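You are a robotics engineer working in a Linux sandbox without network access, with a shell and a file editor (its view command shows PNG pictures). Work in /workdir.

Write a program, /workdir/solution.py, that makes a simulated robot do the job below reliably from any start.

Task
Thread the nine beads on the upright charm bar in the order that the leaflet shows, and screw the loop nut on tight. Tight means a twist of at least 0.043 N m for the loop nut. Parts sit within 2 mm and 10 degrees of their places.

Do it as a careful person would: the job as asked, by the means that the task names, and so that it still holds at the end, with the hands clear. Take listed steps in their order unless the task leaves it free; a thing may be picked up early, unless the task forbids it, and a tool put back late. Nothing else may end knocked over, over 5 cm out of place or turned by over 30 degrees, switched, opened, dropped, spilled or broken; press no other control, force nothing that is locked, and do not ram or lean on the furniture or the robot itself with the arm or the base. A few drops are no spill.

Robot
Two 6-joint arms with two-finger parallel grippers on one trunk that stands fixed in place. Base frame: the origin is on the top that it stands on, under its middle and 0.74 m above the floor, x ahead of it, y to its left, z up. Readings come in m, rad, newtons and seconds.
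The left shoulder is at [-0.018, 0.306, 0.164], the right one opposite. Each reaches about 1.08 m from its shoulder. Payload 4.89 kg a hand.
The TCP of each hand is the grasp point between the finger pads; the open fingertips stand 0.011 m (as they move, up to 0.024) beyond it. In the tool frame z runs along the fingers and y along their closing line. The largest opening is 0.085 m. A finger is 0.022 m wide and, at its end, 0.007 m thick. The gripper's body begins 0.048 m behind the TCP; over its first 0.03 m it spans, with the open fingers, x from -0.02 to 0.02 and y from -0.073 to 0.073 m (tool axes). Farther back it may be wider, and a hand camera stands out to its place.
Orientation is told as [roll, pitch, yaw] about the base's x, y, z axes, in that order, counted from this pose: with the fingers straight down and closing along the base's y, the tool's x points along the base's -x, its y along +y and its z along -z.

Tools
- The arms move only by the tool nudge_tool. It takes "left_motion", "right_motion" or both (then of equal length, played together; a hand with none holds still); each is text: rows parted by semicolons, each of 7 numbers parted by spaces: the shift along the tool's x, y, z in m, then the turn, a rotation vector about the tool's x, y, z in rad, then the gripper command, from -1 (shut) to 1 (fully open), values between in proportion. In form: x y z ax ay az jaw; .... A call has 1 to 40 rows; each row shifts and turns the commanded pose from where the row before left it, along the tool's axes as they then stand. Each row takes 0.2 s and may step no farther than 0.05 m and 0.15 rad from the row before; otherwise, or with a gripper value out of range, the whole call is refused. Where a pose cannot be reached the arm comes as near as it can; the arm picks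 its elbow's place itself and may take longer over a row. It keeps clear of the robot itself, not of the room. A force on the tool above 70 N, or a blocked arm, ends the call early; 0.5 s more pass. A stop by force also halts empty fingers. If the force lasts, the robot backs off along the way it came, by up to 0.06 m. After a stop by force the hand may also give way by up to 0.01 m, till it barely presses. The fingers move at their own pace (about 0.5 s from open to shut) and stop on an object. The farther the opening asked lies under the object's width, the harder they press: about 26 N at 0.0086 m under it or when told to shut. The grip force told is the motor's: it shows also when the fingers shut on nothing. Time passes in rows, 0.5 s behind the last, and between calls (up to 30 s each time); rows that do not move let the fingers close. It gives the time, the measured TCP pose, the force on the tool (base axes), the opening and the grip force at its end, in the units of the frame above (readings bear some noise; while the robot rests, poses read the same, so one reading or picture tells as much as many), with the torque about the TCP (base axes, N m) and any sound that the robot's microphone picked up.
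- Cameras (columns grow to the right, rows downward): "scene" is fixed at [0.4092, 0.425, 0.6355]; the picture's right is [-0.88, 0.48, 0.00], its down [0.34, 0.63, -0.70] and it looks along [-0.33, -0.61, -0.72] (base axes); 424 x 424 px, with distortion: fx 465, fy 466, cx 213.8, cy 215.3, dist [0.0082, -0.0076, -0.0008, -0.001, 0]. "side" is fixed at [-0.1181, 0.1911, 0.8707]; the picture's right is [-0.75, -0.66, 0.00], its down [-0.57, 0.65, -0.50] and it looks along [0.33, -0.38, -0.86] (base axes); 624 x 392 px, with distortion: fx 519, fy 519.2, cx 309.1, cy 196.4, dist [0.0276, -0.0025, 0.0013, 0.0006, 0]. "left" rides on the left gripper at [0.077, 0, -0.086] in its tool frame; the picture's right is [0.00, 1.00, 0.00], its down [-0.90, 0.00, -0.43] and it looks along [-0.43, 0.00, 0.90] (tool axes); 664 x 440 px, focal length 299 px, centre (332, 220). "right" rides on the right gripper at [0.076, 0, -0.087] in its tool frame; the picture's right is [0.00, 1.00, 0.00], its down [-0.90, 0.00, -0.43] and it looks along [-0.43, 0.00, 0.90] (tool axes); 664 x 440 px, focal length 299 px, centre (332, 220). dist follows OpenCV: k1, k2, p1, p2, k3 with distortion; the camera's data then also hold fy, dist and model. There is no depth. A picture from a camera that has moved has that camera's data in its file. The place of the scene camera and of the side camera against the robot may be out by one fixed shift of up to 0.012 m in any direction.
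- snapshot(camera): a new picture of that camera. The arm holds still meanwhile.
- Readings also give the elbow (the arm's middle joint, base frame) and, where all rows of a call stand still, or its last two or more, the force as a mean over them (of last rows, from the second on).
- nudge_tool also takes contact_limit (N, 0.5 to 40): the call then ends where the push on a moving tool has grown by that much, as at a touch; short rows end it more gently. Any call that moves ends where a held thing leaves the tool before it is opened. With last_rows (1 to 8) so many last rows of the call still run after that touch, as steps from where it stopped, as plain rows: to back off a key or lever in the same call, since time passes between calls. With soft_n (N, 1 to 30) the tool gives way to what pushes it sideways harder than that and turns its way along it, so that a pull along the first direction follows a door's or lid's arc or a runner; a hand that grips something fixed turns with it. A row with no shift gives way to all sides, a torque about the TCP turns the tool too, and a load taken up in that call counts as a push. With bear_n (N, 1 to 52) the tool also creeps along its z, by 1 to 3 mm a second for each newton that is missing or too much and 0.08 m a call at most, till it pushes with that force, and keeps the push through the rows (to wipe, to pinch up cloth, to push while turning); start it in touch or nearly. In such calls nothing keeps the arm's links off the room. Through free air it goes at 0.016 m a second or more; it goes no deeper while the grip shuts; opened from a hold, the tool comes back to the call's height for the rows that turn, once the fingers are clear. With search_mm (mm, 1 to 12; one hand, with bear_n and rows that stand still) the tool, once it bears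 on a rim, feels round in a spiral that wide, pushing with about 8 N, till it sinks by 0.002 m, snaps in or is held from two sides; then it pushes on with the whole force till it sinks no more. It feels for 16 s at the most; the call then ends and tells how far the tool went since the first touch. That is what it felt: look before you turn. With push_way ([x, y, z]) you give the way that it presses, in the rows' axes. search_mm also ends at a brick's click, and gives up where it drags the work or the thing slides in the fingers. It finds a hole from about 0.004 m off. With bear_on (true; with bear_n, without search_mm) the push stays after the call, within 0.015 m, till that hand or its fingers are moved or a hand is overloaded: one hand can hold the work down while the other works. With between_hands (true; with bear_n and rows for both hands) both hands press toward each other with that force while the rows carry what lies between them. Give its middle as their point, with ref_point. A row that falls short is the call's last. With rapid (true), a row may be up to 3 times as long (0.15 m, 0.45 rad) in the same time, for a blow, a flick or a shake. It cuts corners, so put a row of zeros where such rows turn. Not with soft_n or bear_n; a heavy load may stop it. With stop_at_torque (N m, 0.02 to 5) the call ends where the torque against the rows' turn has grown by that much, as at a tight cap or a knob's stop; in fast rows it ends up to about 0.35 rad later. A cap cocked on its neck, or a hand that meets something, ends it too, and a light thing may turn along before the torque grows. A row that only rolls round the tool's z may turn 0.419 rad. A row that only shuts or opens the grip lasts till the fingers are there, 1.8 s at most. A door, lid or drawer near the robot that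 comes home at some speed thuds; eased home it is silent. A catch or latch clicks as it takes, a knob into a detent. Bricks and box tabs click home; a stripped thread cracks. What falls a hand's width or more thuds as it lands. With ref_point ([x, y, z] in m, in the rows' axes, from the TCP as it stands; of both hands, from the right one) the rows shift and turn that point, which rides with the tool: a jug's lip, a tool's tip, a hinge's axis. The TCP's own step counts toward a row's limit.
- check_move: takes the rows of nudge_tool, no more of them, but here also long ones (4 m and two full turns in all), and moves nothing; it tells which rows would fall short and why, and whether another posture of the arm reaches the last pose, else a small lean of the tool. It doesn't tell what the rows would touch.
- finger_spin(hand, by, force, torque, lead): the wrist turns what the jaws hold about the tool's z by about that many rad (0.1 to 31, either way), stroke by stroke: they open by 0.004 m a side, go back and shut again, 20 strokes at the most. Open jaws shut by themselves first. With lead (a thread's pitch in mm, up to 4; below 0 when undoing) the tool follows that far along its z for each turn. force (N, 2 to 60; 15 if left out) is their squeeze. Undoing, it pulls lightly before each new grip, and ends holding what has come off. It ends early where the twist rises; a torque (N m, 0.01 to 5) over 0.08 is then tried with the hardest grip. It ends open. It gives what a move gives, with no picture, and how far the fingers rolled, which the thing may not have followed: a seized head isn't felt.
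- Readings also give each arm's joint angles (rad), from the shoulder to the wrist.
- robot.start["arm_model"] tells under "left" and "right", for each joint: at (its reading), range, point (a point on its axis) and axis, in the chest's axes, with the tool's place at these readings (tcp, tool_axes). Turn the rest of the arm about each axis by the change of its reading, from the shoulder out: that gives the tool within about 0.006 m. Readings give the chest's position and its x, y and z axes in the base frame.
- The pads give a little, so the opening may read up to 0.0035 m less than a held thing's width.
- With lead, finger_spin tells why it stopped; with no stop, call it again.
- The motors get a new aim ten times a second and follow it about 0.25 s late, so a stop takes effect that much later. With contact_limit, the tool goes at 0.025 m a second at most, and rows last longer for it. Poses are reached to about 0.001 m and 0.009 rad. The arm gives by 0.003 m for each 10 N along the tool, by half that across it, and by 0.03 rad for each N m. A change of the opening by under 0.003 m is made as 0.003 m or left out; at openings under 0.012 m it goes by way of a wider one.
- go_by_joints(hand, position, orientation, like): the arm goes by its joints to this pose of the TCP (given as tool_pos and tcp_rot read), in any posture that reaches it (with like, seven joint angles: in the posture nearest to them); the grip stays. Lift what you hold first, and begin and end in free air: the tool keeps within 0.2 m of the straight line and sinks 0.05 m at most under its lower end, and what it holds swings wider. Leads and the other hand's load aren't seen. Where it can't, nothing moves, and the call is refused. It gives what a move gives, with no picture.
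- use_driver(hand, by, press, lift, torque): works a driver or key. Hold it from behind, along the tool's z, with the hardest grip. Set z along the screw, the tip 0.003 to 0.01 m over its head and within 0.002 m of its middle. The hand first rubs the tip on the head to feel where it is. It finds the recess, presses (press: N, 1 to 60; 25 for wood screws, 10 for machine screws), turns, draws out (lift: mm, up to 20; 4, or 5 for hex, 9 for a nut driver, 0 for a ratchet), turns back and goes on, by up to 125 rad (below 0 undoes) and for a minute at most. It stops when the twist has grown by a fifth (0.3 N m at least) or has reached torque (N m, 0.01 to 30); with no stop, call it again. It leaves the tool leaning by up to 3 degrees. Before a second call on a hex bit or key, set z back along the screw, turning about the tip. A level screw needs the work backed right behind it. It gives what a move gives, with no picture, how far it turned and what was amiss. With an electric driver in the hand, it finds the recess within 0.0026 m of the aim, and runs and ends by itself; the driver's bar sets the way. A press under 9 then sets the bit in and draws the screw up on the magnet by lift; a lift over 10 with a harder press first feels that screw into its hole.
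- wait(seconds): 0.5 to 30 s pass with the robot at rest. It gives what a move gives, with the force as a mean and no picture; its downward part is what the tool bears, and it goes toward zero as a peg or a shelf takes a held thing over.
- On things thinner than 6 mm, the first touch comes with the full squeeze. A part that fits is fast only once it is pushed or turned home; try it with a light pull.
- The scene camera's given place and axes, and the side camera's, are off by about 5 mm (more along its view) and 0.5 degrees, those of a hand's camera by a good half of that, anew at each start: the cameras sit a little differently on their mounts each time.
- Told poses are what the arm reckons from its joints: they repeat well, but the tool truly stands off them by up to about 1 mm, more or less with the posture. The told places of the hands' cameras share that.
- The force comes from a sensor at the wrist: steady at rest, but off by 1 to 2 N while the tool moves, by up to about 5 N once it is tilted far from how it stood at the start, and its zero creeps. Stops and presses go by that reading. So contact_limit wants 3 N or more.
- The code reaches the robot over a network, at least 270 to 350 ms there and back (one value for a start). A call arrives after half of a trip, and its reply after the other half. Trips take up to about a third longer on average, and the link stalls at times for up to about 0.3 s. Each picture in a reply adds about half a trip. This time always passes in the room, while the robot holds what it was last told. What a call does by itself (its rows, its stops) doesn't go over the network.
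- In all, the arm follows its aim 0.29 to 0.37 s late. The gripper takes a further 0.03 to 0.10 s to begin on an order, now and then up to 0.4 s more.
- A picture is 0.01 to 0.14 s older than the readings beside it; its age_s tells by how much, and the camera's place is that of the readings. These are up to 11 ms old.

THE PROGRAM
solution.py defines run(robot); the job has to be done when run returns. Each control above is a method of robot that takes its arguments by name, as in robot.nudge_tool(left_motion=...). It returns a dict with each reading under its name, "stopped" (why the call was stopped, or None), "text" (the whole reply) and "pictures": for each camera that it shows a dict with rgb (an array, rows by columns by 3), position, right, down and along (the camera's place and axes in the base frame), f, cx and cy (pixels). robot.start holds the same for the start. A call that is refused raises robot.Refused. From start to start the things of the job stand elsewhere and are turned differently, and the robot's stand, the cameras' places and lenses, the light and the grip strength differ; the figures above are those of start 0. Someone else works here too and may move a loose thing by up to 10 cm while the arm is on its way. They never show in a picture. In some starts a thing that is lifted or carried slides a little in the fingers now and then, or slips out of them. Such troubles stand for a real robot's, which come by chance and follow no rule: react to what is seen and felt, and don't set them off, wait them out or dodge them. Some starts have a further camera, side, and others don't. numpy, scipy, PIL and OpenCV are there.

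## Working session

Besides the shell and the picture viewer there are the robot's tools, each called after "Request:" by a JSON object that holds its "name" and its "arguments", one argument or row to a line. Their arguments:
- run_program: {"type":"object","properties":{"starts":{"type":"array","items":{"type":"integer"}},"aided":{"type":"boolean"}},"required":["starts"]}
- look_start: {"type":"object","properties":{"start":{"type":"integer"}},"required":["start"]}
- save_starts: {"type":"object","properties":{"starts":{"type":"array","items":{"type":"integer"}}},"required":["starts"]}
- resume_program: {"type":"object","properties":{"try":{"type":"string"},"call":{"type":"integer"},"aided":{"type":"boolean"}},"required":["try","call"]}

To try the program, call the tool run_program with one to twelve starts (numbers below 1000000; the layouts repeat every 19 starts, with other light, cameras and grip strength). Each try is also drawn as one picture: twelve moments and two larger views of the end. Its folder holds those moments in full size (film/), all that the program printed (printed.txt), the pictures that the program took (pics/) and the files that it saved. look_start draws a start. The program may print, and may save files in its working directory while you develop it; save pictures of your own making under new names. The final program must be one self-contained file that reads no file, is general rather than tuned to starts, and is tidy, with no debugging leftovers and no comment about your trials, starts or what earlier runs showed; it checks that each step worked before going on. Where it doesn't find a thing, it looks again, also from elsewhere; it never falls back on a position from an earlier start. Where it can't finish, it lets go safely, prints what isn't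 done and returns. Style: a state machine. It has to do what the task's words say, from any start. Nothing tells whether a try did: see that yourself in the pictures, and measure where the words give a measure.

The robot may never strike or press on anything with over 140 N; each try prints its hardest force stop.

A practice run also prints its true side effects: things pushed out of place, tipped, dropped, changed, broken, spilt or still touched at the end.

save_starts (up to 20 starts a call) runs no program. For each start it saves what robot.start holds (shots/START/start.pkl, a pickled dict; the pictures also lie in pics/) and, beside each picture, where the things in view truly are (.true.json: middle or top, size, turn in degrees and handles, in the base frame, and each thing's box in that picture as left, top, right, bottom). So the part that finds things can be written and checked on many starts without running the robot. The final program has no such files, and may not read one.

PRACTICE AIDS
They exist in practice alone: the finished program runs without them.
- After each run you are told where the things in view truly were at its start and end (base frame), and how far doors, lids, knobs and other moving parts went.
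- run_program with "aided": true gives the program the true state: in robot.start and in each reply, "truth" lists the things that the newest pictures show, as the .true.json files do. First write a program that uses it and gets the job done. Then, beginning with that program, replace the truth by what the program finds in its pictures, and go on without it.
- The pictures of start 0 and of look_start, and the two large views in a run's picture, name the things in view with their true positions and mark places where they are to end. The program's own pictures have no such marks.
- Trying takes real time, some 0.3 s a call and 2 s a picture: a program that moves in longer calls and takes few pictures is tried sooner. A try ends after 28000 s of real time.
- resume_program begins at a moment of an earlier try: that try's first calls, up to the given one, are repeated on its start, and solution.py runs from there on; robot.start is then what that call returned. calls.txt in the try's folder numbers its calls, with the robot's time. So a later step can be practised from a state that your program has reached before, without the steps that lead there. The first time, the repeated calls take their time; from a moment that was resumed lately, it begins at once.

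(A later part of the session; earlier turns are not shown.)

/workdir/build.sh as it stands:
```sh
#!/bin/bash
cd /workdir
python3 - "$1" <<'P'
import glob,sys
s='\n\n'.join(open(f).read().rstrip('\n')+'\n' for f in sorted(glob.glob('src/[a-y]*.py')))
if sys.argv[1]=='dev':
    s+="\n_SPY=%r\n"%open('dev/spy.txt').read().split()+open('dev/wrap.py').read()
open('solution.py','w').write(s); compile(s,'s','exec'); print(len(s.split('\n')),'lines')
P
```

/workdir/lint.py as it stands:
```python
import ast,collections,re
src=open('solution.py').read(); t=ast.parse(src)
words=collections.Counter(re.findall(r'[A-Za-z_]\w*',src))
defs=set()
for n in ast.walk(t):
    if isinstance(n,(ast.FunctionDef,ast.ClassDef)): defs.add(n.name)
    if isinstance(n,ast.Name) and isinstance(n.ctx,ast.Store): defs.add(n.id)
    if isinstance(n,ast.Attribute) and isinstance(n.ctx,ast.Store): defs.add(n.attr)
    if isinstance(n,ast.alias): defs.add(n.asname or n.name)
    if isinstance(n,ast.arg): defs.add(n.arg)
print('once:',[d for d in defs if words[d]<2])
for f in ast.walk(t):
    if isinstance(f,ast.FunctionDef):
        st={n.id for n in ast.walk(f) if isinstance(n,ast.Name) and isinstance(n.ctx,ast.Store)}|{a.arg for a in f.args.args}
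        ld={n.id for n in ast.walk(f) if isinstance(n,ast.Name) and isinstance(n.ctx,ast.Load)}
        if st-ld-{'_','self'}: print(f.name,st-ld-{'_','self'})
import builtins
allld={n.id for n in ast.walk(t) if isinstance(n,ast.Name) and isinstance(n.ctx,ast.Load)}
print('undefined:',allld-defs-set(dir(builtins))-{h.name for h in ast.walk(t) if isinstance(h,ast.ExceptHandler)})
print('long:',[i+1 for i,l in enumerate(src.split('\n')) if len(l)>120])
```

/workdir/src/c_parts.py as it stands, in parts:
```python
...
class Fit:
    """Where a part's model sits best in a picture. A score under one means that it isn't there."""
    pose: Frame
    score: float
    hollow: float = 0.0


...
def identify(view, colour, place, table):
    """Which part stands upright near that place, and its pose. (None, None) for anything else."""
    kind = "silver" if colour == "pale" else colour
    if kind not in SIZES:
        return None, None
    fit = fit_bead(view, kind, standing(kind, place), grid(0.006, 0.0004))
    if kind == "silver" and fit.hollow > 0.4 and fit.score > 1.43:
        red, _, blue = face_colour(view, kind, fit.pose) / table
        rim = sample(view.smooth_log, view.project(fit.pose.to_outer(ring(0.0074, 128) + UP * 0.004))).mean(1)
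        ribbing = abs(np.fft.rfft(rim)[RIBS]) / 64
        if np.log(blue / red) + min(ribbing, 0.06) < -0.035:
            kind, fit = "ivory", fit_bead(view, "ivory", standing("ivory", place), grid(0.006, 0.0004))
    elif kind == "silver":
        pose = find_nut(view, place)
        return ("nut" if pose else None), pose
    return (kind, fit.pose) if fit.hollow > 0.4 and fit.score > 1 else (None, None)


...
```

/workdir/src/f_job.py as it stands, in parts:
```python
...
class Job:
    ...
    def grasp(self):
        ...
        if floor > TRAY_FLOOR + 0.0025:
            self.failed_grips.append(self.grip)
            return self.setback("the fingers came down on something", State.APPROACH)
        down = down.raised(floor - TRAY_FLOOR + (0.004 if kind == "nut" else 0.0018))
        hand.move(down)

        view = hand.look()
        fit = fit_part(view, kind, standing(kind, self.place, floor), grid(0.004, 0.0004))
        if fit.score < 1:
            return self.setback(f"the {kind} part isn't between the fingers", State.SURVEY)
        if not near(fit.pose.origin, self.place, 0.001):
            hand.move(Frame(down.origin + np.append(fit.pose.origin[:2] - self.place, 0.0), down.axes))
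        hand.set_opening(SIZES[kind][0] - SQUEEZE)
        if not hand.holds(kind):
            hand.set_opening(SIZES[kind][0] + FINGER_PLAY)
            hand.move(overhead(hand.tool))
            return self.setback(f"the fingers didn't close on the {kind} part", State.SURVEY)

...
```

```bash
cd /workdir; cat src/d_bar*; cat src/e_hand*; ls runs | tail -30; cat a43.py
```

```text
# --------------------------------------------------------------------------- the bar

COLLAR_TOP, TIP_HEIGHT = 0.071, 0.175
GLINT_HEIGHT = 0.1693  # where the line of sight to the glint on the thread crosses the bar's axis


def occupied_bands(points, step):
    """How widely points spread over bands along the two axes: least where their edges are square to them."""
    return sum(np.sqrt(np.bincount(((row - row.min()) / (2 * step)).astype(int))).sum() for row in points.T)


def find_vice(plan):
    """The frame of the green vice, with x across its jaws, or None."""
    hue, saturation, _ = cv2.split(cv2.cvtColor((plan.rgb / plan.commonest).astype(np.float32), cv2.COLOR_RGB2HSV))
    green = (abs(hue - 128) < 30) & (saturation > 0.11) & plan.seen
    green = ndimage.binary_closing(ndimage.binary_opening(green), iterations=3)
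    labels, count = ndimage.label(green)
    for label in np.argsort(-np.bincount(labels.ravel(), minlength=count + 1)[1:]) + 1:
        points = plan.places[labels == label]
        if len(points) * plan.step ** 2 < 0.0015:
            break
        turn = min((about_z(yaw) for yaw in np.radians(np.arange(-45, 45))),
                   key=lambda axes: occupied_bands(points @ axes[:2, :2], plan.step))
        local = points @ turn[:2, :2]
        low, high = np.percentile(local, [1, 99], axis=0)
        if (high - low).max() < 0.13 and (high - low).min() > 0.045:
            return Frame(np.append(turn[:2, :2] @ (low + high) / 2, 0.0), turn)
    return None


def find_tip(view, guess, reach):
    """The bar's tip within reach of a guess, from the bright streak on its thread, or None."""
    glint = np.append(guess[:2], GLINT_HEIGHT)
    centre = view.project(glint)
    radius = reach * view.focal / np.linalg.norm(glint - view.camera.origin)
    light = (view.grey / 255) ** 2.2
    response = ndimage.gaussian_filter(light, (2.0, 1.1)) - ndimage.gaussian_filter(light, (3.5, 3.0))
    pixels = centre + grid(radius + 4, 0.2)[:, :2]
    values = sample(response, pixels)
    peak = np.where(np.linalg.norm(pixels - centre, axis=1) <= radius, values, -1).argmax()
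    weights = np.maximum(values - 0.5 * values[peak], 0) * (np.linalg.norm(pixels - pixels[peak], axis=1) < 4)
    if values[peak] < 0.35 * np.median(light):
        return None
    return np.append(view.at_height(weights @ pixels / weights.sum(), GLINT_HEIGHT)[:2], TIP_HEIGHT)


def facing_arc(view, place, half_angle, count):
    """Level unit vectors that fan out round the way from that place to the camera."""
    x, y, _ = view.camera.origin - place
    return np.array([about_z(np.arctan2(y, x) + turn)[:, 0] for turn in np.linspace(-half_angle, half_angle, count)])


def new_bead_shows(before, after, top):
    """Whether a bead's upper face has come to be at top: there is a new colour, or a new dark bore."""
    def change(*radii):
        arcs = np.vstack([radius * facing_arc(after, top, 2.0, 15) for radius in radii])
        old, new = (sample(view.smooth_log, view.project(top + grid(0.001, 0.0005)[:, None] + arcs))
                    for view in (before, after))
        return new - old

    face, bore = change(0.0055, 0.007), change(0.002, 0.003)
    return np.percentile(np.linalg.norm(face, axis=-1), 75) > 0.6 or (face - bore).mean((1, 2)).max() > 0.27


def stack_follows(before, after, tip):
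    """Whether the top beads have gone along with the hand from one picture to the next, rather than stayed."""
    flank = 0.008 * facing_arc(before, tip, 0.5, 3)
    points = (tip + flank[:, None] - np.linspace(0.012, 0.05, 40)[:, None] * UP).reshape(-1, 3)
    old = sample(before.smooth_log, before.project(points))
    along, stayed = (abs(sample(after.smooth_log, view.project(points)) - old).mean() for view in (before, after))
    return along < stayed
# --------------------------------------------------------------------------- moving a hand

ROW_SHIFT, ROW_TURN, ROWS_PER_CALL = 0.04, 0.14, 40
LOWEST_YAW = -4.0
TRAVEL_HEIGHT = 0.225  # of the TCP: the fingertips and what they hold pass over the bar
GRIPPER_BOXES = np.array([  # opposite corners in the tool frame: pads, linkages, body, plug, camera, wrist
    [(-0.012, -0.032, -0.012), (0.012, 0.032, 0.024)],
    [(-0.02, -0.068, -0.08), (0.02, 0.068, -0.012)],
    [(-0.04, -0.04, -0.16), (0.04, 0.04, -0.048)],
    [(-0.062, -0.02, -0.16), (0.0, 0.02, -0.07)],
    [(0.0, -0.03, -0.13), (0.105, 0.03, -0.07)],
    [(-0.055, -0.055, -0.3), (0.055, 0.055, -0.16)],
])


class Interrupted(Exception):
    """A move through free air did not get there."""


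def tool_pose(place, yaw=0.0, lean=0.0, roll=0.0):
    """The tool with its fingers down, leant about their closing line and then yawed."""
    return Frame(np.array(place, float), Rotation.from_euler("xyz", [roll, lean, yaw]).as_matrix() @ FINGERS_DOWN)


def angles_of(pose):
    """Yaw, lean and roll of a tool pose, with the yaw counted as the wrist turns."""
    roll, lean, yaw = Rotation.from_matrix(pose.axes @ FINGERS_DOWN).as_euler("xyz")
    return np.array([(yaw - LOWEST_YAW) % (2 * np.pi) + LOWEST_YAW, lean, roll])


def overhead(pose):
    return pose.raised(max(TRAVEL_HEIGHT - pose.origin[2], 0.0))


def path(poses, step=ROW_SHIFT):
    """The poses along the way through the given ones, a row apart."""
    way = [poses[0]]
    for leg in zip(poses, poses[1:]):
        first, last = (np.append(pose.origin, angles_of(pose)) for pose in leg)
        shift, turn = np.linalg.norm((last - first).reshape(2, 3), axis=1)
        rows = int(max(shift / step, turn / ROW_TURN / max(step / ROW_SHIFT, 1))) + 1
        way += [tool_pose(values[:3], *values[3:]) for values in np.linspace(first, last, rows + 1)[1:]]
    return way


def clearance(poses, points):
    """The least distance between the gripper, at any of these poses, and the points."""
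    local = np.array([pose.to_inner(points) for pose in poses])[:, :, None]
    outside = np.maximum(np.maximum(GRIPPER_BOXES[:, 0] - local, local - GRIPPER_BOXES[:, 1]), 0)
    return np.linalg.norm(outside, axis=-1).min()


class Hand:
    """One arm with its gripper and camera, moved by poses in the base frame."""

    def __init__(self, robot, side):
        self.robot, self.side = robot, side
        self.readings = robot.start
        self.opening = FULL_OPENING
        self.mount = self.told_mount = self.tool.inverse() @ told_camera(robot.start["pictures"][side])

    @property
    def tool(self):
        return told_tool(self.readings, self.side)

    @property
    def width(self):
        return self.readings[self.side + "_width"]

    def holds(self, kind):
        return self.opening < SIZES[kind][0] and -0.004 < self.width - SIZES[kind][0] < 0.002

    def motions(self, poses, step=ROW_SHIFT):
        """The arguments of the calls that take the tool through these poses."""
        way = path([self.tool, *poses], step)
        jaw = 2 * self.opening / FULL_OPENING - 1
        rows = []
        for here, there in zip(way, way[1:]):
            change = here.inverse() @ there
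            values = (*change.origin, *Rotation.from_matrix(change.axes).as_rotvec(), jaw)
            rows.append(" ".join(f"{value:.6f}" for value in values))
        return [{self.side + "_motion": "; ".join(rows[first:first + ROWS_PER_CALL])}
                for first in range(0, len(rows), ROWS_PER_CALL)]

    def move(self, *poses, step=ROW_SHIFT):
        for motion in self.motions(poses, step):
            self.readings = self.robot.nudge_tool(**motion)
            if self.readings["stopped"]:
                raise Interrupted(self.readings["stopped"])
        if np.linalg.norm(self.tool.origin - poses[-1].origin) > 0.01:
            raise Interrupted("the arm fell short of its aim")

    def travel(self, pose):
        """Go there by way of the height at which nothing stands in the way."""
        self.move(overhead(self.tool), overhead(pose), pose)

    def settle(self, pose):
        """Go there, and take out the error that a long move leaves."""
        for _ in range(4):
            self.move(pose)
            if np.linalg.norm((self.tool.origin - pose.origin)[:2]) < 0.0007:
                break

    def feel(self, pose, force=3.0, step=0.002):
        """Go there gently. True if a touch ended the move."""
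        for motion in self.motions([pose], step):
            self.readings = self.robot.nudge_tool(**motion, contact_limit=force)
            if self.readings["stopped"]:
                return True
        return False

    def can_reach(self, pose):
        motion = self.motions([overhead(self.tool), overhead(pose), pose], 2 * ROW_SHIFT)[0]
        return "short" not in self.robot.check_move(**motion)["text"]

    def set_opening(self, opening):
        self.opening = opening
        self.move(self.tool)

    def spin(self, **how):
        """Turn what the fingers hold, stroke by stroke. Gives how far they rolled and why they stopped."""
        self.readings = self.robot.finger_spin(hand=self.side, **how)
        self.opening = self.width
        return abs(self.readings.get("fingers rolled", 0.0)), self.readings["stopped"] or ""

    def look(self):
        picture = self.robot.snapshot(camera=self.side)["pictures"][self.side]
        return View(picture, told_camera(picture) @ self.told_mount.inverse(), self.mount, self.width)
021_start500
021_start501
021_start502
021_start503
021_start504
021_start505
021_start506
021_start507
021_start508
021_start509
022_start510
022_start511
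022_start512
022_start513
022_start514
022_start515
022_start516
022_start517
022_start518
022_start519
023_start520
023_start521
023_start522
023_start523
023_start524
023_start525
023_start526
023_start527
023_start528
023_start532
from rl import *
import collections,json
pos=collections.defaultdict(list); neg=collections.defaultdict(list)
for n in (14,15,17,19,20):
  for s in runs(n):
    L=rl(n,s)
    for i,e,st,V,R,T in walk(L):
        if e[0]=='call' and e[1]=='snapshot': last=(e,V,R)
        if e[0]=='fn' and e[1]=='fit_bead' and st in('grasp','approach') and T:
            k=e[2][1]; o=e[3][1][1]
            t=[t for t in T if kind(t) and np.linalg.norm(np.array(t['centre'])-o)<0.008]
            if t and kind(t[0])==k and t[0]['tilt']%180<15:
                pos[st,k].append(e[3][2:4])
                if k=='black':
                    v=mkview(*last); p=o+0.018*v.tool.axes[:,0]
                    if not any(kind(u) and np.linalg.norm(np.array(u['centre'])-p)<0.015 for u in T):
                        f=S.fit_bead(v,k,S.Frame(p,np.eye(3)),S.grid(0.003,0.0004)); neg[st,'beside'].append((f.score,f.hollow))
            elif not t: neg[st,k].append(e[3][2:4])
for name,d in(('pos',pos),('neg',neg)):
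    for k,v in sorted(d.items()): v=np.array(v); print(name,k,len(v),'score',np.percentile(v[:,0],[0,10,50,100]).round(2),'hollow',np.percentile(v[:,1],[0,10,50,100]).round(2))
told=F(V['told'])
for d,ids in (('023_start520',(214,228,239,250)),('022_start515',(75,88,244)),('021_start502',(211,223))):
    fs=sorted(glob.glob('runs/%s/pics/*_left.json'%d)); out=[]
    for i in ids:
        j=[k for k,f in enumerate(fs) if '/%03d_'%i in f][0]
        def mk(f):
            p=json.load(open(f)); p['rgb']=cv2.imread(f[:-4]+'png')[:,:,::-1]
            return S.View(p,S.told_camera(p)@told.inverse(),told,0.028)
        v=mk(fs[j]); f=S.fit_bead(v,'black',S.standing('black',v.tool.origin),S.grid(0.012,0.0004))
        g=S.fit_bead(mk(fs[j-1]),'black',f.pose,S.grid(0.008,0.0004))
        out.append('%d grasp %.2f %.2f appr %.2f %.2f'%(i,f.score,f.hollow,g.score,g.hollow))
    print(d,out)
```

```bash
cd /workdir; python3 - <<'P'
import re
p='src/c_parts.py'; s=open(p).read()
s=s.replace('''    """Where a part's model sits best in a picture. A score under one means that it isn't there."""''','''    """Where a part's model sits best in a picture, how clear its outline is there, and how dark a bead's bore."""''')
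s=s.replace("if fit.hollow > 0.4 and fit.score > 1 else (None, None)","if fit.hollow > 0.4 and fit.score > 0.8 else (None, None)")
open(p,'w').write(s)
p='src/f_job.py'; s=open(p).read()
s=s.replace("        if fit.score < 1:\n","        if fit.score < 1 and fit.hollow < 0.3:\n")
open(p,'w').write(s)
P
./build.sh final; python3 lint.py; diff solution.py final_v3.py; cp solution.py final_v4.py
```

```text
1114 lines
once: ['thread_bead', 'recover', 'read_leaflet', 'tighten', 'find_bar', 'put_down', 'approach', 'check_bead', 'give_up', '__matmul__', 'grasp', 'calibrate', 'park', 'start_nut', 'survey', 'withdraw']
undefined: set()
long: []
286c286
<     """Where a part's model sits best in a picture, how clear its outline is there, and how dark a bead's bore."""
---
>     """Where a part's model sits best in a picture. A score under one means that it isn't there."""
398c398
<     return (kind, fit.pose) if fit.hollow > 0.4 and fit.score > 0.8 else (None, None)
---
>     return (kind, fit.pose) if fit.hollow > 0.4 and fit.score > 1 else (None, None)
949c949
<         if fit.score < 1 and fit.hollow < 0.3:
---
>         if fit.score < 1:
```

Request:
{"name": "run_program", "arguments": {
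  "starts": [551,540,541,542,543,544,545,546,547,548]
}}

```text
start 551: the program ran to its end; ended at 759 s after 372 calls; force stops 0; side effects: none; picture: runs/024_start551/film.png
truly, at the start (base frame, m): ribbed bead middle [0.235, 0.038, 0.008], turned -92.0 degrees; barrel bead middle [0.122, -0.305, 0.011], turned -89.0 degrees; ring bead middle [0.283, -0.012, 0.008], turned -92.0 degrees; barrel bead middle [0.171, -0.256, 0.01], turned -89.0 degrees; drum bead middle [0.185, 0.04, 0.012], turned -92.0 degrees; barrel bead middle [0.183, -0.008, 0.01], turned -92.0 degrees; ring bead middle [0.172, -0.304, 0.008], turned -89.0 degrees; barrel bead middle [0.221, -0.255, 0.011], turned -89.0 degrees; ribbed bead middle [0.222, -0.303, 0.008], turned -89.0 degrees; loop nut middle [0.121, -0.257, 0.017], turned -64.0 degrees; charm leaflet middle [0.488, -0.128, 0.133], turned -91.0 degrees; charm bar middle [0.26, -0.142, 0.094], turned -90.0 degrees; spare bead middle [0.285, 0.036, 0.011], turned -92.0 degrees; square stone middle [0.325, 0.135, 0.01], turned -117.0 degrees; spare bead middle [0.233, -0.01, 0.01], turned -92.0 degrees; bead tray middle [0.234, 0.014, 0.005], turned -92.0 degrees
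truly, at the end (base frame, m): ribbed bead middle [0.26, -0.142, 0.075], turned -94.0 degrees; barrel bead middle [0.26, -0.143, 0.154], turned 124.0 degrees; ring bead middle [0.26, -0.142, 0.096], turned -107.0 degrees; barrel bead middle [0.26, -0.143, 0.133], turned -89.0 degrees; drum bead middle [0.26, -0.142, 0.119], turned -107.0 degrees; barrel bead middle [0.26, -0.142, 0.106], turned -148.0 degrees; ring bead middle [0.26, -0.143, 0.143], turned -179.0 degrees; barrel bead middle [0.26, -0.141, 0.085], turned -123.0 degrees; ribbed bead middle [0.26, -0.143, 0.164], turned -84.0 degrees; loop nut middle [0.26, -0.143, 0.183], turned -89.0 degrees; charm bar middle [0.26, -0.142, 0.094], turned -90.0 degrees; charm leaflet middle [0.488, -0.128, 0.133], turned -91.0 degrees; spare bead middle [0.233, -0.01, 0.01], turned -92.0 degrees; bead tray middle [0.234, 0.014, 0.005], turned -92.0 degrees; spare bead middle [0.285, 0.036, 0.011], turned -92.0 degrees; bead tray middle [0.172, -0.281, 0.005], turned -89.0 degrees
The leaflet shows: silver, black, gold, teal, red, teal, gold, black, silver
The silver bead is on the bar.
The black bead is on the bar.
The gold bead is on the bar.
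The teal bead is on the bar.
The red bead is on the bar.
The teal bead is on the bar.
The gold bead is on the bar.
Setback: the bead didn't go over the bar's tip.
Setback: the bead didn't go over the bar's tip.
Setback: the bead didn't go over the bar's tip.
The black bead is on the bar.
Setback: that is ivory, not silver.
Setback: that is nut, not silver.
The silver bead is on the bar.
The nut is tight.
Done.

start 540: the program ran to its end; ended at 610 s after 269 calls; force stops 0; side effects: none; picture: runs/024_start540/film.png
truly, at the start (base frame, m): ribbed bead middle [0.279, 0.067, 0.008], turned -71.0 degrees; barrel bead middle [0.168, -0.262, 0.011], turned -81.0 degrees; ring bead middle [0.342, 0.038, 0.008], turned -71.0 degrees; barrel bead middle [0.209, -0.206, 0.01], turned -81.0 degrees; drum bead middle [0.232, 0.05, 0.012], turned -71.0 degrees; barrel bead middle [0.247, 0.005, 0.01], turned -71.0 degrees; ring bead middle [0.217, -0.254, 0.008], turned -81.0 degrees; barrel bead middle [0.259, -0.198, 0.011], turned -81.0 degrees; ribbed bead middle [0.266, -0.246, 0.008], turned -81.0 degrees; loop nut middle [0.16, -0.214, 0.017], turned -56.0 degrees; charm leaflet middle [0.566, -0.065, 0.133], turned -84.0 degrees; square stone middle [0.375, 0.185, 0.01], turned -117.0 degrees; spare stone middle [0.378, 0.236, 0.01], turned -70.0 degrees; spare bead middle [0.326, 0.083, 0.011], turned -71.0 degrees; collar leaflet middle [0.559, 0.395, 0.133], turned -90.0 degrees; drop stone middle [0.326, 0.186, 0.01], turned -66.0 degrees
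truly, at the end (base frame, m): ribbed bead middle [0.311, -0.091, 0.075], turned -69.0 degrees; barrel bead middle [0.31, -0.093, 0.154], turned -141.0 degrees; ring bead middle [0.311, -0.093, 0.143], turned -70.0 degrees; barrel bead middle [0.31, -0.092, 0.106], turned -50.0 degrees; drum bead middle [0.31, -0.092, 0.119], turned -70.0 degrees; barrel bead middle [0.31, -0.092, 0.133], turned -70.0 degrees; ring bead middle [0.31, -0.092, 0.096], turned -122.0 degrees; barrel bead middle [0.31, -0.092, 0.085], turned -34.0 degrees; ribbed bead middle [0.31, -0.093, 0.164], turned -66.0 degrees; loop nut middle [0.31, -0.093, 0.183], turned -86.0 degrees; charm bar middle [0.31, -0.092, 0.094], turned -88.0 degrees; spare bead middle [0.295, 0.021, 0.01], turned -71.0 degrees; bead tray middle [0.287, 0.044, 0.005], turned -71.0 degrees; charm leaflet middle [0.566, -0.065, 0.133], turned -84.0 degrees; spare bead middle [0.326, 0.083, 0.011], turned -71.0 degrees; bead tray middle [0.213, -0.23, 0.005], turned -81.0 degrees
The leaflet shows: silver, black, gold, teal, red, teal, gold, black, silver
The silver bead is on the bar.
The black bead is on the bar.
The gold bead is on the bar.
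Setback: the teal part isn't where it was seen.
Setback: the fingers came down on something.
The teal bead is on the bar.
The red bead is on the bar.
The teal bead is on the bar.
The gold bead is on the bar.
The black bead is on the bar.
Setback: that is ivory, not silver.
Setback: that is nut, not silver.
The silver bead is on the bar.
The nut is tight.
Done.

start 541: the program ran to its end; ended at 572 s after 252 calls; force stops 0; side effects: none; picture: runs/024_start541/film.png
truly, at the start (base frame, m): ribbed bead middle [0.27, 0.12, 0.008], turned -79.0 degrees; barrel bead middle [0.236, -0.22, 0.011], turned -99.0 degrees; ring bead middle [0.329, 0.082, 0.008], turned -79.0 degrees; barrel bead middle [0.293, -0.18, 0.01], turned -99.0 degrees; drum bead middle [0.221, 0.11, 0.012], turned -79.0 degrees; barrel bead middle [0.231, 0.063, 0.01], turned -79.0 degrees; ring bead middle [0.286, -0.227, 0.008], turned -99.0 degrees; barrel bead middle [0.342, -0.187, 0.011], turned -99.0 degrees; ribbed bead middle [0.335, -0.235, 0.008], turned -99.0 degrees; loop nut middle [0.244, -0.172, 0.017], turned -74.0 degrees; charm leaflet middle [0.553, -0.064, 0.133], turned -84.0 degrees; collar leaflet middle [0.509, 0.445, 0.133], turned -90.0 degrees; spare bead middle [0.319, 0.129, 0.011], turned -79.0 degrees; square stone middle [0.325, 0.235, 0.01], turned -117.0 degrees; spare stone middle [0.328, 0.286, 0.01], turned -70.0 degrees
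truly, at the end (base frame, m): ribbed bead middle [0.26, -0.041, 0.075], turned -94.0 degrees; barrel bead middle [0.26, -0.041, 0.154], turned -98.0 degrees; ring bead middle [0.26, -0.041, 0.143], turned -79.0 degrees; barrel bead middle [0.26, -0.041, 0.106], turned -100.0 degrees; drum bead middle [0.26, -0.041, 0.12], turned -11.0 degrees; barrel bead middle [0.26, -0.041, 0.133], turned -63.0 degrees; ring bead middle [0.26, -0.041, 0.096], turned -100.0 degrees; barrel bead middle [0.26, -0.041, 0.085], turned -35.0 degrees; ribbed bead middle [0.26, -0.042, 0.164], turned -67.0 degrees; loop nut middle [0.26, -0.042, 0.183], turned -91.0 degrees; charm bar middle [0.26, -0.041, 0.094], turned -90.0 degrees; spare bead middle [0.28, 0.072, 0.01], turned -79.0 degrees; bead tray middle [0.275, 0.096, 0.005], turned -79.0 degrees; bead tray middle [0.289, -0.204, 0.005], turned -99.0 degrees; spare bead middle [0.32, 0.129, 0.011], turned -79.0 degrees; charm leaflet middle [0.553, -0.064, 0.133], turned -84.0 degrees
The leaflet shows: silver, black, gold, teal, red, teal, gold, black, silver
Setback: that is ivory, not silver.
The silver bead is on the bar.
The black bead is on the bar.
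The gold bead is on the bar.
The teal bead is on the bar.
The red bead is on the bar.
The teal bead is on the bar.
The gold bead is on the bar.
The black bead is on the bar.
Setback: that is nut, not silver.
The silver bead is on the bar.
The nut is tight.
Done.

start 542: the program ran to its end; ended at 645 s after 276 calls; force stops 0; side effects: none; picture: runs/024_start542/film.png
truly, at the start (base frame, m): ribbed bead middle [0.332, 0.075, 0.008], turned -82.0 degrees; barrel bead middle [0.224, -0.296, 0.011], turned -87.0 degrees; ring bead middle [0.388, 0.035, 0.008], turned -82.0 degrees; barrel bead middle [0.271, -0.245, 0.01], turned -87.0 degrees; drum bead middle [0.282, 0.068, 0.012], turned -82.0 degrees; barrel bead middle [0.289, 0.021, 0.01], turned -82.0 degrees; ring bead middle [0.274, -0.293, 0.008], turned -87.0 degrees; barrel bead middle [0.321, -0.242, 0.011], turned -87.0 degrees; ribbed bead middle [0.324, -0.29, 0.008], turned -87.0 degrees; loop nut middle [0.221, -0.248, 0.017], turned -62.0 degrees; charm leaflet middle [0.567, -0.135, 0.133], turned -85.0 degrees; spare bead middle [0.381, 0.083, 0.011], turned -82.0 degrees; square stone middle [0.375, 0.185, 0.01], turned -117.0 degrees; spare bead middle [0.338, 0.028, 0.01], turned -82.0 degrees; bead tray middle [0.335, 0.052, 0.005], turned -82.0 degrees; charm bar middle [0.31, -0.092, 0.094], turned -90.0 degrees
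truly, at the end (base frame, m): ribbed bead middle [0.31, -0.091, 0.075], turned -101.0 degrees; barrel bead middle [0.31, -0.093, 0.154], turned 3.0 degrees; ring bead middle [0.31, -0.093, 0.143], turned -78.0 degrees; barrel bead middle [0.31, -0.092, 0.106], turned -94.0 degrees; drum bead middle [0.31, -0.092, 0.119], turned -68.0 degrees; barrel bead middle [0.31, -0.093, 0.133], turned -81.0 degrees; ring bead middle [0.31, -0.092, 0.096], turned -86.0 degrees; barrel bead middle [0.31, -0.092, 0.085], turned -34.0 degrees; ribbed bead middle [0.31, -0.093, 0.164], turned -131.0 degrees; loop nut middle [0.31, -0.094, 0.183], turned -89.0 degrees; charm bar middle [0.31, -0.092, 0.094], turned -90.0 degrees; spare bead middle [0.338, 0.028, 0.01], turned -82.0 degrees; bead tray middle [0.335, 0.051, 0.005], turned -82.0 degrees; charm leaflet middle [0.567, -0.135, 0.133], turned -85.0 degrees; spare bead middle [0.381, 0.082, 0.011], turned -82.0 degrees; bead tray middle [0.272, -0.269, 0.005], turned -87.0 degrees
The leaflet shows: silver, black, gold, teal, red, teal, gold, black, silver
Setback: that is nut, not silver.
The silver bead is on the bar.
The black bead is on the bar.
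The gold bead is on the bar.
The teal bead is on the bar.
The red bead is on the bar.
The teal bead is on the bar.
Setback: the bead didn't go over the bar's tip.
The gold bead is on the bar.
The black bead is on the bar.
The silver bead is on the bar.
The nut is tight.
Done.

start 543: the program ran to its end; ended at 588 s after 261 calls; force stops 0; side effects: none; picture: runs/024_start543/film.png
truly, at the start (base frame, m): ribbed bead middle [0.287, 0.053, 0.008], turned -100.0 degrees; barrel bead middle [0.175, -0.258, 0.011], turned -112.0 degrees; ring bead middle [0.328, -0.003, 0.008], turned -100.0 degrees; barrel bead middle [0.24, -0.232, 0.01], turned -112.0 degrees; drum bead middle [0.238, 0.062, 0.012], turned -100.0 degrees; barrel bead middle [0.229, 0.015, 0.01], turned -100.0 degrees; ring bead middle [0.222, -0.276, 0.008], turned -112.0 degrees; barrel bead middle [0.286, -0.251, 0.011], turned -112.0 degrees; ribbed bead middle [0.268, -0.295, 0.008], turned -112.0 degrees; loop nut middle [0.193, -0.213, 0.017], turned -87.0 degrees; charm leaflet middle [0.533, -0.141, 0.133], turned -82.0 degrees; spare bead middle [0.336, 0.045, 0.011], turned -100.0 degrees
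truly, at the end (base frame, m): ribbed bead middle [0.26, -0.091, 0.075], turned -98.0 degrees; barrel bead middle [0.26, -0.092, 0.154], turned -137.0 degrees; ring bead middle [0.26, -0.091, 0.096], turned -121.0 degrees; barrel bead middle [0.26, -0.091, 0.133], turned -124.0 degrees; drum bead middle [0.26, -0.091, 0.12], turned -83.0 degrees; barrel bead middle [0.26, -0.091, 0.106], turned -77.0 degrees; ring bead middle [0.26, -0.091, 0.143], turned -108.0 degrees; barrel bead middle [0.26, -0.091, 0.085], turned -121.0 degrees; ribbed bead middle [0.26, -0.091, 0.164], turned -74.0 degrees; loop nut middle [0.26, -0.092, 0.183], turned -91.0 degrees; charm bar middle [0.26, -0.091, 0.094], turned -88.0 degrees; spare bead middle [0.278, 0.006, 0.01], turned -100.0 degrees; bead tray middle [0.283, 0.03, 0.005], turned -100.0 degrees; spare bead middle [0.336, 0.045, 0.011], turned -100.0 degrees; bead tray middle [0.231, -0.254, 0.005], turned -112.0 degrees; charm leaflet middle [0.533, -0.141, 0.133], turned -82.0 degrees
The leaflet shows: silver, black, gold, teal, red, teal, gold, black, silver
Setback: that is ivory, not silver.
The silver bead is on the bar.
The black bead is on the bar.
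Setback: the gold part isn't between the fingers.
The gold bead is on the bar.
The teal bead is on the bar.
The red bead is on the bar.
The teal bead is on the bar.
The gold bead is on the bar.
The black bead is on the bar.
Setback: that is nut, not silver.
The silver bead is on the bar.
The nut is tight.
Done.

start 544: the program ran to its end; ended at 386 s after 201 calls; force stops 0; side effects: none; picture: runs/024_start544/film.png
truly, at the start (base frame, m): ribbed bead middle [0.193, 0.111, 0.008], turned -86.0 degrees; barrel bead middle [0.189, -0.203, 0.011], turned -103.0 degrees; ring bead middle [0.247, 0.067, 0.008], turned -86.0 degrees; barrel bead middle [0.248, -0.168, 0.01], turned -103.0 degrees; drum bead middle [0.143, 0.107, 0.012], turned -86.0 degrees; barrel bead middle [0.147, 0.059, 0.01], turned -86.0 degrees; ring bead middle [0.238, -0.214, 0.008], turned -103.0 degrees; barrel bead middle [0.297, -0.178, 0.011], turned -103.0 degrees; ribbed bead middle [0.286, -0.225, 0.008], turned -103.0 degrees; loop nut middle [0.199, -0.157, 0.017], turned -78.0 degrees; charm leaflet middle [0.522, -0.063, 0.133], turned -79.0 degrees; square stone middle [0.325, 0.235, 0.01], turned -117.0 degrees; charm bar middle [0.26, -0.042, 0.094], turned -90.0 degrees; spare stone middle [0.328, 0.286, 0.01], turned -70.0 degrees; collar leaflet middle [0.509, 0.445, 0.133], turned -90.0 degrees; spare bead middle [0.243, 0.115, 0.011], turned -86.0 degrees
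truly, at the end (base frame, m): ribbed bead middle [0.26, -0.041, 0.075], turned -102.0 degrees; barrel bead middle [0.189, -0.203, 0.011], turned -103.0 degrees; ring bead middle [0.247, 0.067, 0.008], turned -86.0 degrees; barrel bead middle [0.248, -0.168, 0.01], turned -103.0 degrees; drum bead middle [0.143, 0.107, 0.012], turned -86.0 degrees; barrel bead middle [0.147, 0.059, 0.01], turned -86.0 degrees; ring bead middle [0.238, -0.214, 0.008], turned -103.0 degrees; barrel bead middle [0.297, -0.179, 0.011], turned -103.0 degrees; ribbed bead middle [0.26, -0.041, 0.083], turned -123.0 degrees; loop nut middle [0.199, -0.157, 0.017], turned -78.0 degrees; collar leaflet middle [0.54, 0.45, 0.133], turned -83.0 degrees; spare stone middle [0.328, 0.286, 0.01], turned -70.0 degrees; square stone middle [0.325, 0.235, 0.01], turned -117.0 degrees; drop stone middle [0.276, 0.287, 0.01], turned -62.0 degrees; drop stone middle [0.276, 0.236, 0.01], turned -66.0 degrees; stone tray middle [0.275, 0.26, 0.005], turned -90.0 degrees
The leaflet shows: silver, black, gold, teal, red, teal, gold, black, silver
Setback: that is ivory, not silver.
Setback: that is nut, not silver.
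Setback: the silver bead isn't on the bar.
Setback: the bead didn't go over the bar's tip.
Setback: the bead didn't go over the bar's tip.
Setback: the bead didn't go over the bar's tip.
Setback: the silver bead isn't on the bar.
Setback: no silver part in view.
Setback: no silver part in view.
Setback: no silver part in view.
Setback: that is ivory, not silver.
Setback: the silver part isn't where it was seen.
Setback: that is nut, not silver.
Setback: the silver part isn't where it was seen.
Setback: that is nothing of the kit, not silver.
Setback: the silver part isn't where it was seen.
Setback: the silver part isn't where it was seen.
Setback: no silver part in view.
Setback: no silver part in view.
Setback: no way to get at the silver part.
Setback: the silver part isn't where it was seen.
Not done: silver, black, gold, teal, red, teal, gold, black, silver, nut

start 545: the program ran to its end; ended at 635 s after 277 calls; force stops 0; side effects: none; picture: runs/024_start545/film.png
truly, at the start (base frame, m): ribbed bead middle [0.198, 0.027, 0.008], turned -95.0 degrees; barrel bead middle [0.218, -0.329, 0.011], turned -101.0 degrees; ring bead middle [0.244, -0.026, 0.008], turned -95.0 degrees; barrel bead middle [0.276, -0.292, 0.01], turned -101.0 degrees; drum bead middle [0.148, 0.031, 0.012], turned -95.0 degrees; barrel bead middle [0.144, -0.017, 0.01], turned -95.0 degrees; ring bead middle [0.267, -0.339, 0.008], turned -101.0 degrees; barrel bead middle [0.325, -0.301, 0.011], turned -101.0 degrees; ribbed bead middle [0.316, -0.348, 0.008], turned -101.0 degrees; loop nut middle [0.227, -0.282, 0.017], turned -76.0 degrees; charm leaflet middle [0.562, -0.246, 0.133], turned -101.0 degrees; charm bar middle [0.31, -0.142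, 0.094], turned -90.0 degrees; square stone middle [0.375, 0.135, 0.01], turned -117.0 degrees; drop stone middle [0.326, 0.136, 0.01], turned -66.0 degrees; spare stone middle [0.378, 0.186, 0.01], turned -70.0 degrees; spare bead middle [0.248, 0.022, 0.011], turned -95.0 degrees
truly, at the end (base frame, m): ribbed bead middle [0.31, -0.141, 0.075], turned -100.0 degrees; barrel bead middle [0.31, -0.142, 0.154], turned -61.0 degrees; ring bead middle [0.31, -0.141, 0.096], turned -100.0 degrees; barrel bead middle [0.31, -0.141, 0.106], turned -105.0 degrees; drum bead middle [0.31, -0.142, 0.119], turned -85.0 degrees; barrel bead middle [0.31, -0.142, 0.133], turned -82.0 degrees; ring bead middle [0.31, -0.142, 0.143], turned -106.0 degrees; barrel bead middle [0.31, -0.141, 0.085], turned -35.0 degrees; ribbed bead middle [0.31, -0.142, 0.164], turned -110.0 degrees; loop nut middle [0.31, -0.142, 0.183], turned -88.0 degrees; charm bar middle [0.31, -0.141, 0.094], turned -90.0 degrees; spare bead middle [0.194, -0.021, 0.01], turned -95.0 degrees; spare bead middle [0.248, 0.022, 0.011], turned -95.0 degrees; charm leaflet middle [0.562, -0.246, 0.133], turned -101.0 degrees; bead tray middle [0.272, -0.316, 0.005], turned -101.0 degrees; bead tray middle [0.196, 0.003, 0.005], turned -95.0 degrees
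The leaflet shows: silver, black, gold, teal, red, teal, gold, black, silver
The silver bead is on the bar.
The black bead is on the bar.
The gold bead is on the bar.
The teal bead is on the bar.
The red bead is on the bar.
The teal bead is on the bar.
The gold bead is on the bar.
The black bead is on the bar.
Setback: that is ivory, not silver.
Setback: that is nut, not silver.
Setback: the bead didn't go over the bar's tip.
The silver bead is on the bar.
The nut is tight.
Done.

start 546: the program ran to its end; ended at 573 s after 254 calls; force stops 0; side effects: none; picture: runs/024_start546/film.png
truly, at the start (base frame, m): ribbed bead middle [0.307, 0.11, 0.008], turned -78.0 degrees; barrel bead middle [0.146, -0.191, 0.011], turned -95.0 degrees; ring bead middle [0.366, 0.073, 0.008], turned -78.0 degrees; barrel bead middle [0.201, -0.148, 0.01], turned -95.0 degrees; drum bead middle [0.258, 0.099, 0.012], turned -78.0 degrees; barrel bead middle [0.268, 0.052, 0.01], turned -78.0 degrees; ring bead middle [0.196, -0.196, 0.008], turned -95.0 degrees; barrel bead middle [0.25, -0.153, 0.011], turned -95.0 degrees; ribbed bead middle [0.246, -0.2, 0.008], turned -95.0 degrees; loop nut middle [0.151, -0.143, 0.017], turned -70.0 degrees; charm leaflet middle [0.582, -0.121, 0.133], turned -99.0 degrees; spare bead middle [0.356, 0.12, 0.011], turned -78.0 degrees; square stone middle [0.375, 0.235, 0.01], turned -117.0 degrees; spare stone middle [0.378, 0.286, 0.01], turned -70.0 degrees; collar leaflet middle [0.559, 0.445, 0.133], turned -90.0 degrees; spare bead middle [0.317, 0.063, 0.01], turned -78.0 degrees
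truly, at the end (base frame, m): ribbed bead middle [0.31, -0.041, 0.075], turned -95.0 degrees; barrel bead middle [0.31, -0.043, 0.154], turned -168.0 degrees; ring bead middle [0.31, -0.043, 0.143], turned -78.0 degrees; barrel bead middle [0.31, -0.042, 0.106], turned -132.0 degrees; drum bead middle [0.31, -0.042, 0.119], turned -55.0 degrees; barrel bead middle [0.31, -0.043, 0.133], turned -62.0 degrees; ring bead middle [0.311, -0.042, 0.096], turned -96.0 degrees; barrel bead middle [0.31, -0.042, 0.085], turned -126.0 degrees; ribbed bead middle [0.31, -0.043, 0.164], turned -66.0 degrees; loop nut middle [0.31, -0.043, 0.183], turned -89.0 degrees; charm bar middle [0.31, -0.041, 0.094], turned -90.0 degrees; spare bead middle [0.317, 0.063, 0.01], turned -78.0 degrees; bead tray middle [0.312, 0.086, 0.005], turned -78.0 degrees; spare bead middle [0.356, 0.12, 0.011], turned -78.0 degrees; bead tray middle [0.198, -0.172, 0.005], turned -95.0 degrees; charm leaflet middle [0.582, -0.121, 0.133], turned -99.0 degrees
The leaflet shows: silver, black, gold, teal, red, teal, gold, black, silver
Setback: that is ivory, not silver.
The silver bead is on the bar.
The black bead is on the bar.
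The gold bead is on the bar.
The teal bead is on the bar.
The red bead is on the bar.
The teal bead is on the bar.
The gold bead is on the bar.
The black bead is on the bar.
Setback: that is nut, not silver.
The silver bead is on the bar.
The nut is tight.
Done.

start 547: the program ran to its end; ended at 601 s after 273 calls; force stops 0; side effects: none; picture: runs/024_start547/film.png
truly, at the start (base frame, m): ribbed bead middle [0.26, 0.12, 0.008], turned -96.0 degrees; barrel bead middle [0.168, -0.2, 0.011], turned -91.0 degrees; ring bead middle [0.305, 0.067, 0.008], turned -96.0 degrees; barrel bead middle [0.219, -0.153, 0.01], turned -91.0 degrees; drum bead middle [0.21, 0.125, 0.012], turned -96.0 degrees; barrel bead middle [0.205, 0.078, 0.01], turned -96.0 degrees; ring bead middle [0.218, -0.201, 0.008], turned -91.0 degrees; barrel bead middle [0.269, -0.154, 0.011], turned -91.0 degrees; ribbed bead middle [0.268, -0.202, 0.008], turned -91.0 degrees; loop nut middle [0.169, -0.152, 0.017], turned -66.0 degrees; collar leaflet middle [0.509, 0.445, 0.133], turned -90.0 degrees; charm leaflet middle [0.547, -0.099, 0.133], turned -88.0 degrees; square stone middle [0.325, 0.235, 0.01], turned -117.0 degrees; spare stone middle [0.328, 0.286, 0.01], turned -70.0 degrees; spare bead middle [0.31, 0.115, 0.011], turned -96.0 degrees; drop stone middle [0.276, 0.236, 0.01], turned -66.0 degrees
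truly, at the end (base frame, m): ribbed bead middle [0.26, -0.041, 0.075], turned -100.0 degrees; barrel bead middle [0.26, -0.042, 0.154], turned -103.0 degrees; ring bead middle [0.26, -0.042, 0.143], turned -96.0 degrees; barrel bead middle [0.26, -0.041, 0.106], turned -76.0 degrees; drum bead middle [0.26, -0.042, 0.119], turned -66.0 degrees; barrel bead middle [0.261, -0.042, 0.133], turned -62.0 degrees; ring bead middle [0.26, -0.041, 0.096], turned -32.0 degrees; barrel bead middle [0.26, -0.041, 0.085], turned -91.0 degrees; ribbed bead middle [0.261, -0.042, 0.164], turned -61.0 degrees; loop nut middle [0.26, -0.042, 0.183], turned -90.0 degrees; charm bar middle [0.26, -0.041, 0.094], turned -90.0 degrees; spare bead middle [0.255, 0.073, 0.01], turned -96.0 degrees; bead tray middle [0.257, 0.096, 0.005], turned -96.0 degrees; bead tray middle [0.218, -0.177, 0.005], turned -91.0 degrees; spare bead middle [0.31, 0.115, 0.011], turned -96.0 degrees; charm leaflet middle [0.547, -0.099, 0.133], turned -88.0 degrees
The leaflet shows: silver, black, gold, teal, red, teal, gold, black, silver
Setback: that is ivory, not silver.
The silver bead is on the bar.
The black bead is on the bar.
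Setback: the gold part isn't where it was seen.
The gold bead is on the bar.
The teal bead is on the bar.
The red bead is on the bar.
Setback: the teal part has slid in the fingers.
The teal bead is on the bar.
The gold bead is on the bar.
The black bead is on the bar.
The silver bead is on the bar.
The nut is tight.
Done.

start 548: the program ran to its end; ended at 600 s after 251 calls; force stops 0; side effects: none; picture: runs/024_start548/film.png
truly, at the start (base frame, m): ribbed bead middle [0.189, 0.106, 0.008], turned -78.0 degrees; barrel bead middle [0.17, -0.229, 0.011], turned -84.0 degrees; barrel bead middle [0.215, -0.176, 0.01], turned -84.0 degrees; drum bead middle [0.141, 0.095, 0.012], turned -78.0 degrees; barrel bead middle [0.15, 0.048, 0.01], turned -78.0 degrees; ring bead middle [0.219, -0.224, 0.008], turned -84.0 degrees; barrel bead middle [0.265, -0.171, 0.011], turned -84.0 degrees; ribbed bead middle [0.269, -0.219, 0.008], turned -84.0 degrees; loop nut middle [0.165, -0.181, 0.017], turned -59.0 degrees; charm leaflet middle [0.496, -0.096, 0.133], turned -87.0 degrees; collar leaflet middle [0.509, 0.445, 0.133], turned -90.0 degrees; square stone middle [0.325, 0.235, 0.01], turned -117.0 degrees; spare stone middle [0.328, 0.286, 0.01], turned -70.0 degrees
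truly, at the end (base frame, m): ribbed bead middle [0.26, -0.042, 0.075], turned -73.0 degrees; barrel bead middle [0.261, -0.043, 0.154], turned -158.0 degrees; ring bead middle [0.261, -0.043, 0.143], turned -76.0 degrees; barrel bead middle [0.26, -0.042, 0.106], turned -82.0 degrees; drum bead middle [0.26, -0.042, 0.119], turned -52.0 degrees; barrel bead middle [0.26, -0.042, 0.133], turned -91.0 degrees; ring bead middle [0.26, -0.041, 0.096], turned -53.0 degrees; barrel bead middle [0.26, -0.042, 0.085], turned -28.0 degrees; ribbed bead middle [0.26, -0.043, 0.164], turned -78.0 degrees; loop nut middle [0.26, -0.043, 0.183], turned -88.0 degrees; charm bar middle [0.26, -0.042, 0.094], turned -88.0 degrees; spare bead middle [0.199, 0.059, 0.01], turned -78.0 degrees; charm leaflet middle [0.496, -0.096, 0.133], turned -87.0 degrees; bead tray middle [0.194, 0.082, 0.005], turned -78.0 degrees; spare bead middle [0.238, 0.116, 0.011], turned -78.0 degrees; bead tray middle [0.217, -0.2, 0.005], turned -84.0 degrees
The leaflet shows: silver, black, gold, teal, red, teal, gold, black, silver
Setback: that is ivory, not silver.
The silver bead is on the bar.
The black bead is on the bar.
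The gold bead is on the bar.
The teal bead is on the bar.
The red bead is on the bar.
The teal bead is on the bar.
The gold bead is on the bar.
The black bead is on the bar.
Setback: that is nut, not silver.
The silver bead is on the bar.
The nut is tight.
Done.
```

```bash
cd /workdir; cat runs/024_start544/calls.txt | cut -c1-170 | sed -n 1,125p; ls runs/024_start544/pics | grep png | head -60
```

```text
1 8.3 s nudge_tool
2 11.4 s nudge_tool
3 13.4 s nudge_tool
4 13.9 s snapshot
5 16.0 s nudge_tool
6 16.4 s snapshot
7 19.1 s nudge_tool
8 19.5 s snapshot
9 23.2 s nudge_tool
10 23.5 s snapshot
11 26.2 s nudge_tool
12 26.6 s snapshot
13 29.2 s nudge_tool
14 29.5 s snapshot
15 33.2 s nudge_tool
16 33.6 s snapshot
17 35.3 s nudge_tool
18 35.7 s snapshot
19 38.5 s nudge_tool
20 38.8 s snapshot
21 39.6 s check_move
22 43.3 s nudge_tool
23 43.6 s snapshot
24 47.2 s nudge_tool
25 47.5 s snapshot
26 48.3 s check_move
27 51.5 s nudge_tool
28 51.9 s snapshot
29 55.2 s nudge_tool
30 55.6 s snapshot
31 56.4 s check_move
32 60.0 s nudge_tool
33 60.3 s snapshot
34 61.1 s check_move
35 62.3 s nudge_tool
36 63.5 s nudge_tool
37 64.7 s nudge_tool
38 69.1 s nudge_tool
39 70.3 s nudge_tool
40 70.6 s snapshot
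41 72.2 s nudge_tool
42 75.3 s nudge_tool
43 75.7 s snapshot
44 77.1 s nudge_tool
45 80.9 s nudge_tool
46 84.1 s nudge_tool
47 85.3 s nudge_tool
48 86.7 s nudge_tool
49 88.7 s nudge_tool
50 89.0 s snapshot
51 91.6 s nudge_tool
52 91.9 s snapshot
53 92.7 s check_move
54 96.1 s nudge_tool
55 96.5 s snapshot
56 97.2 s check_move
57 98.4 s nudge_tool
58 102.9 s nudge_tool
59 104.1 s nudge_tool
60 104.4 s snapshot
61 106.0 s nudge_tool
62 109.2 s nudge_tool
63 109.6 s snapshot
64 111.0 s nudge_tool
65 113.8 s nudge_tool
66 115.8 s nudge_tool
67 116.1 s snapshot
68 116.8 s check_move
69 120.0 s nudge_tool
70 122.6 s nudge_tool
71 124.0 s nudge_tool
72 126.0 s nudge_tool
73 128.8 s nudge_tool
74 129.1 s snapshot
75 129.9 s check_move
76 133.3 s nudge_tool
77 133.7 s snapshot
78 134.5 s check_move
79 135.7 s nudge_tool
80 140.0 s nudge_tool
81 141.2 s nudge_tool
82 141.6 s snapshot
83 143.1 s nudge_tool
84 146.4 s nudge_tool
85 146.7 s snapshot
86 148.2 s nudge_tool
87 151.0 s nudge_tool
88 153.0 s nudge_tool
89 153.3 s snapshot
90 154.0 s check_move
91 157.2 s nudge_tool
92 159.7 s nudge_tool
93 161.1 s nudge_tool
94 163.1 s nudge_tool
95 165.9 s nudge_tool
96 166.2 s snapshot
97 167.0 s check_move
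98 171.4 s nudge_tool
99 171.7 s snapshot
100 172.6 s check_move
101 176.6 s nudge_tool
102 183.9 s nudge_tool
103 185.2 s nudge_tool
104 186.4 s nudge_tool
105 190.7 s nudge_tool
106 191.8 s nudge_tool
107 192.2 s snapshot
108 193.6 s nudge_tool
109 194.9 s nudge_tool
110 198.1 s nudge_tool
111 198.6 s snapshot
112 199.9 s nudge_tool
113 202.9 s nudge_tool
114 204.8 s nudge_tool
115 205.2 s snapshot
116 205.9 s check_move
117 209.1 s nudge_tool
118 211.6 s nudge_tool
119 213.0 s nudge_tool
120 215.0 s nudge_tool
121 218.0 s nudge_tool
122 218.3 s snapshot
123 219.1 s check_move
124 222.9 s nudge_tool
125 223.2 s snapshot
000_left.png
000_right.png
000_scene.png
000_side.png
006_left.png
008_left.png
011_left.png
013_left.png
016_left.png
018_left.png
021_left.png
023_left.png
026_left.png
029_left.png
032_left.png
036_left.png
038_left.png
042_left.png
050_left.png
054_left.png
063_left.png
065_left.png
069_left.png
076_left.png
080_left.png
085_left.png
093_left.png
097_left.png
103_left.png
106_left.png
111_left.png
120_left.png
123_left.png
133_left.png
138_left.png
142_left.png
150_left.png
154_left.png
159_left.png
163_left.png
171_left.png
173_left.png
175_left.png
177_left.png
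179_left.png
183_left.png
185_left.png
188_left.png
190_left.png
194_left.png
196_left.png
199_left.png
202_left.png
206_left.png
209_left.png
213_left.png
215_left.png
220_left.png
222_left.png
225_left.png
```

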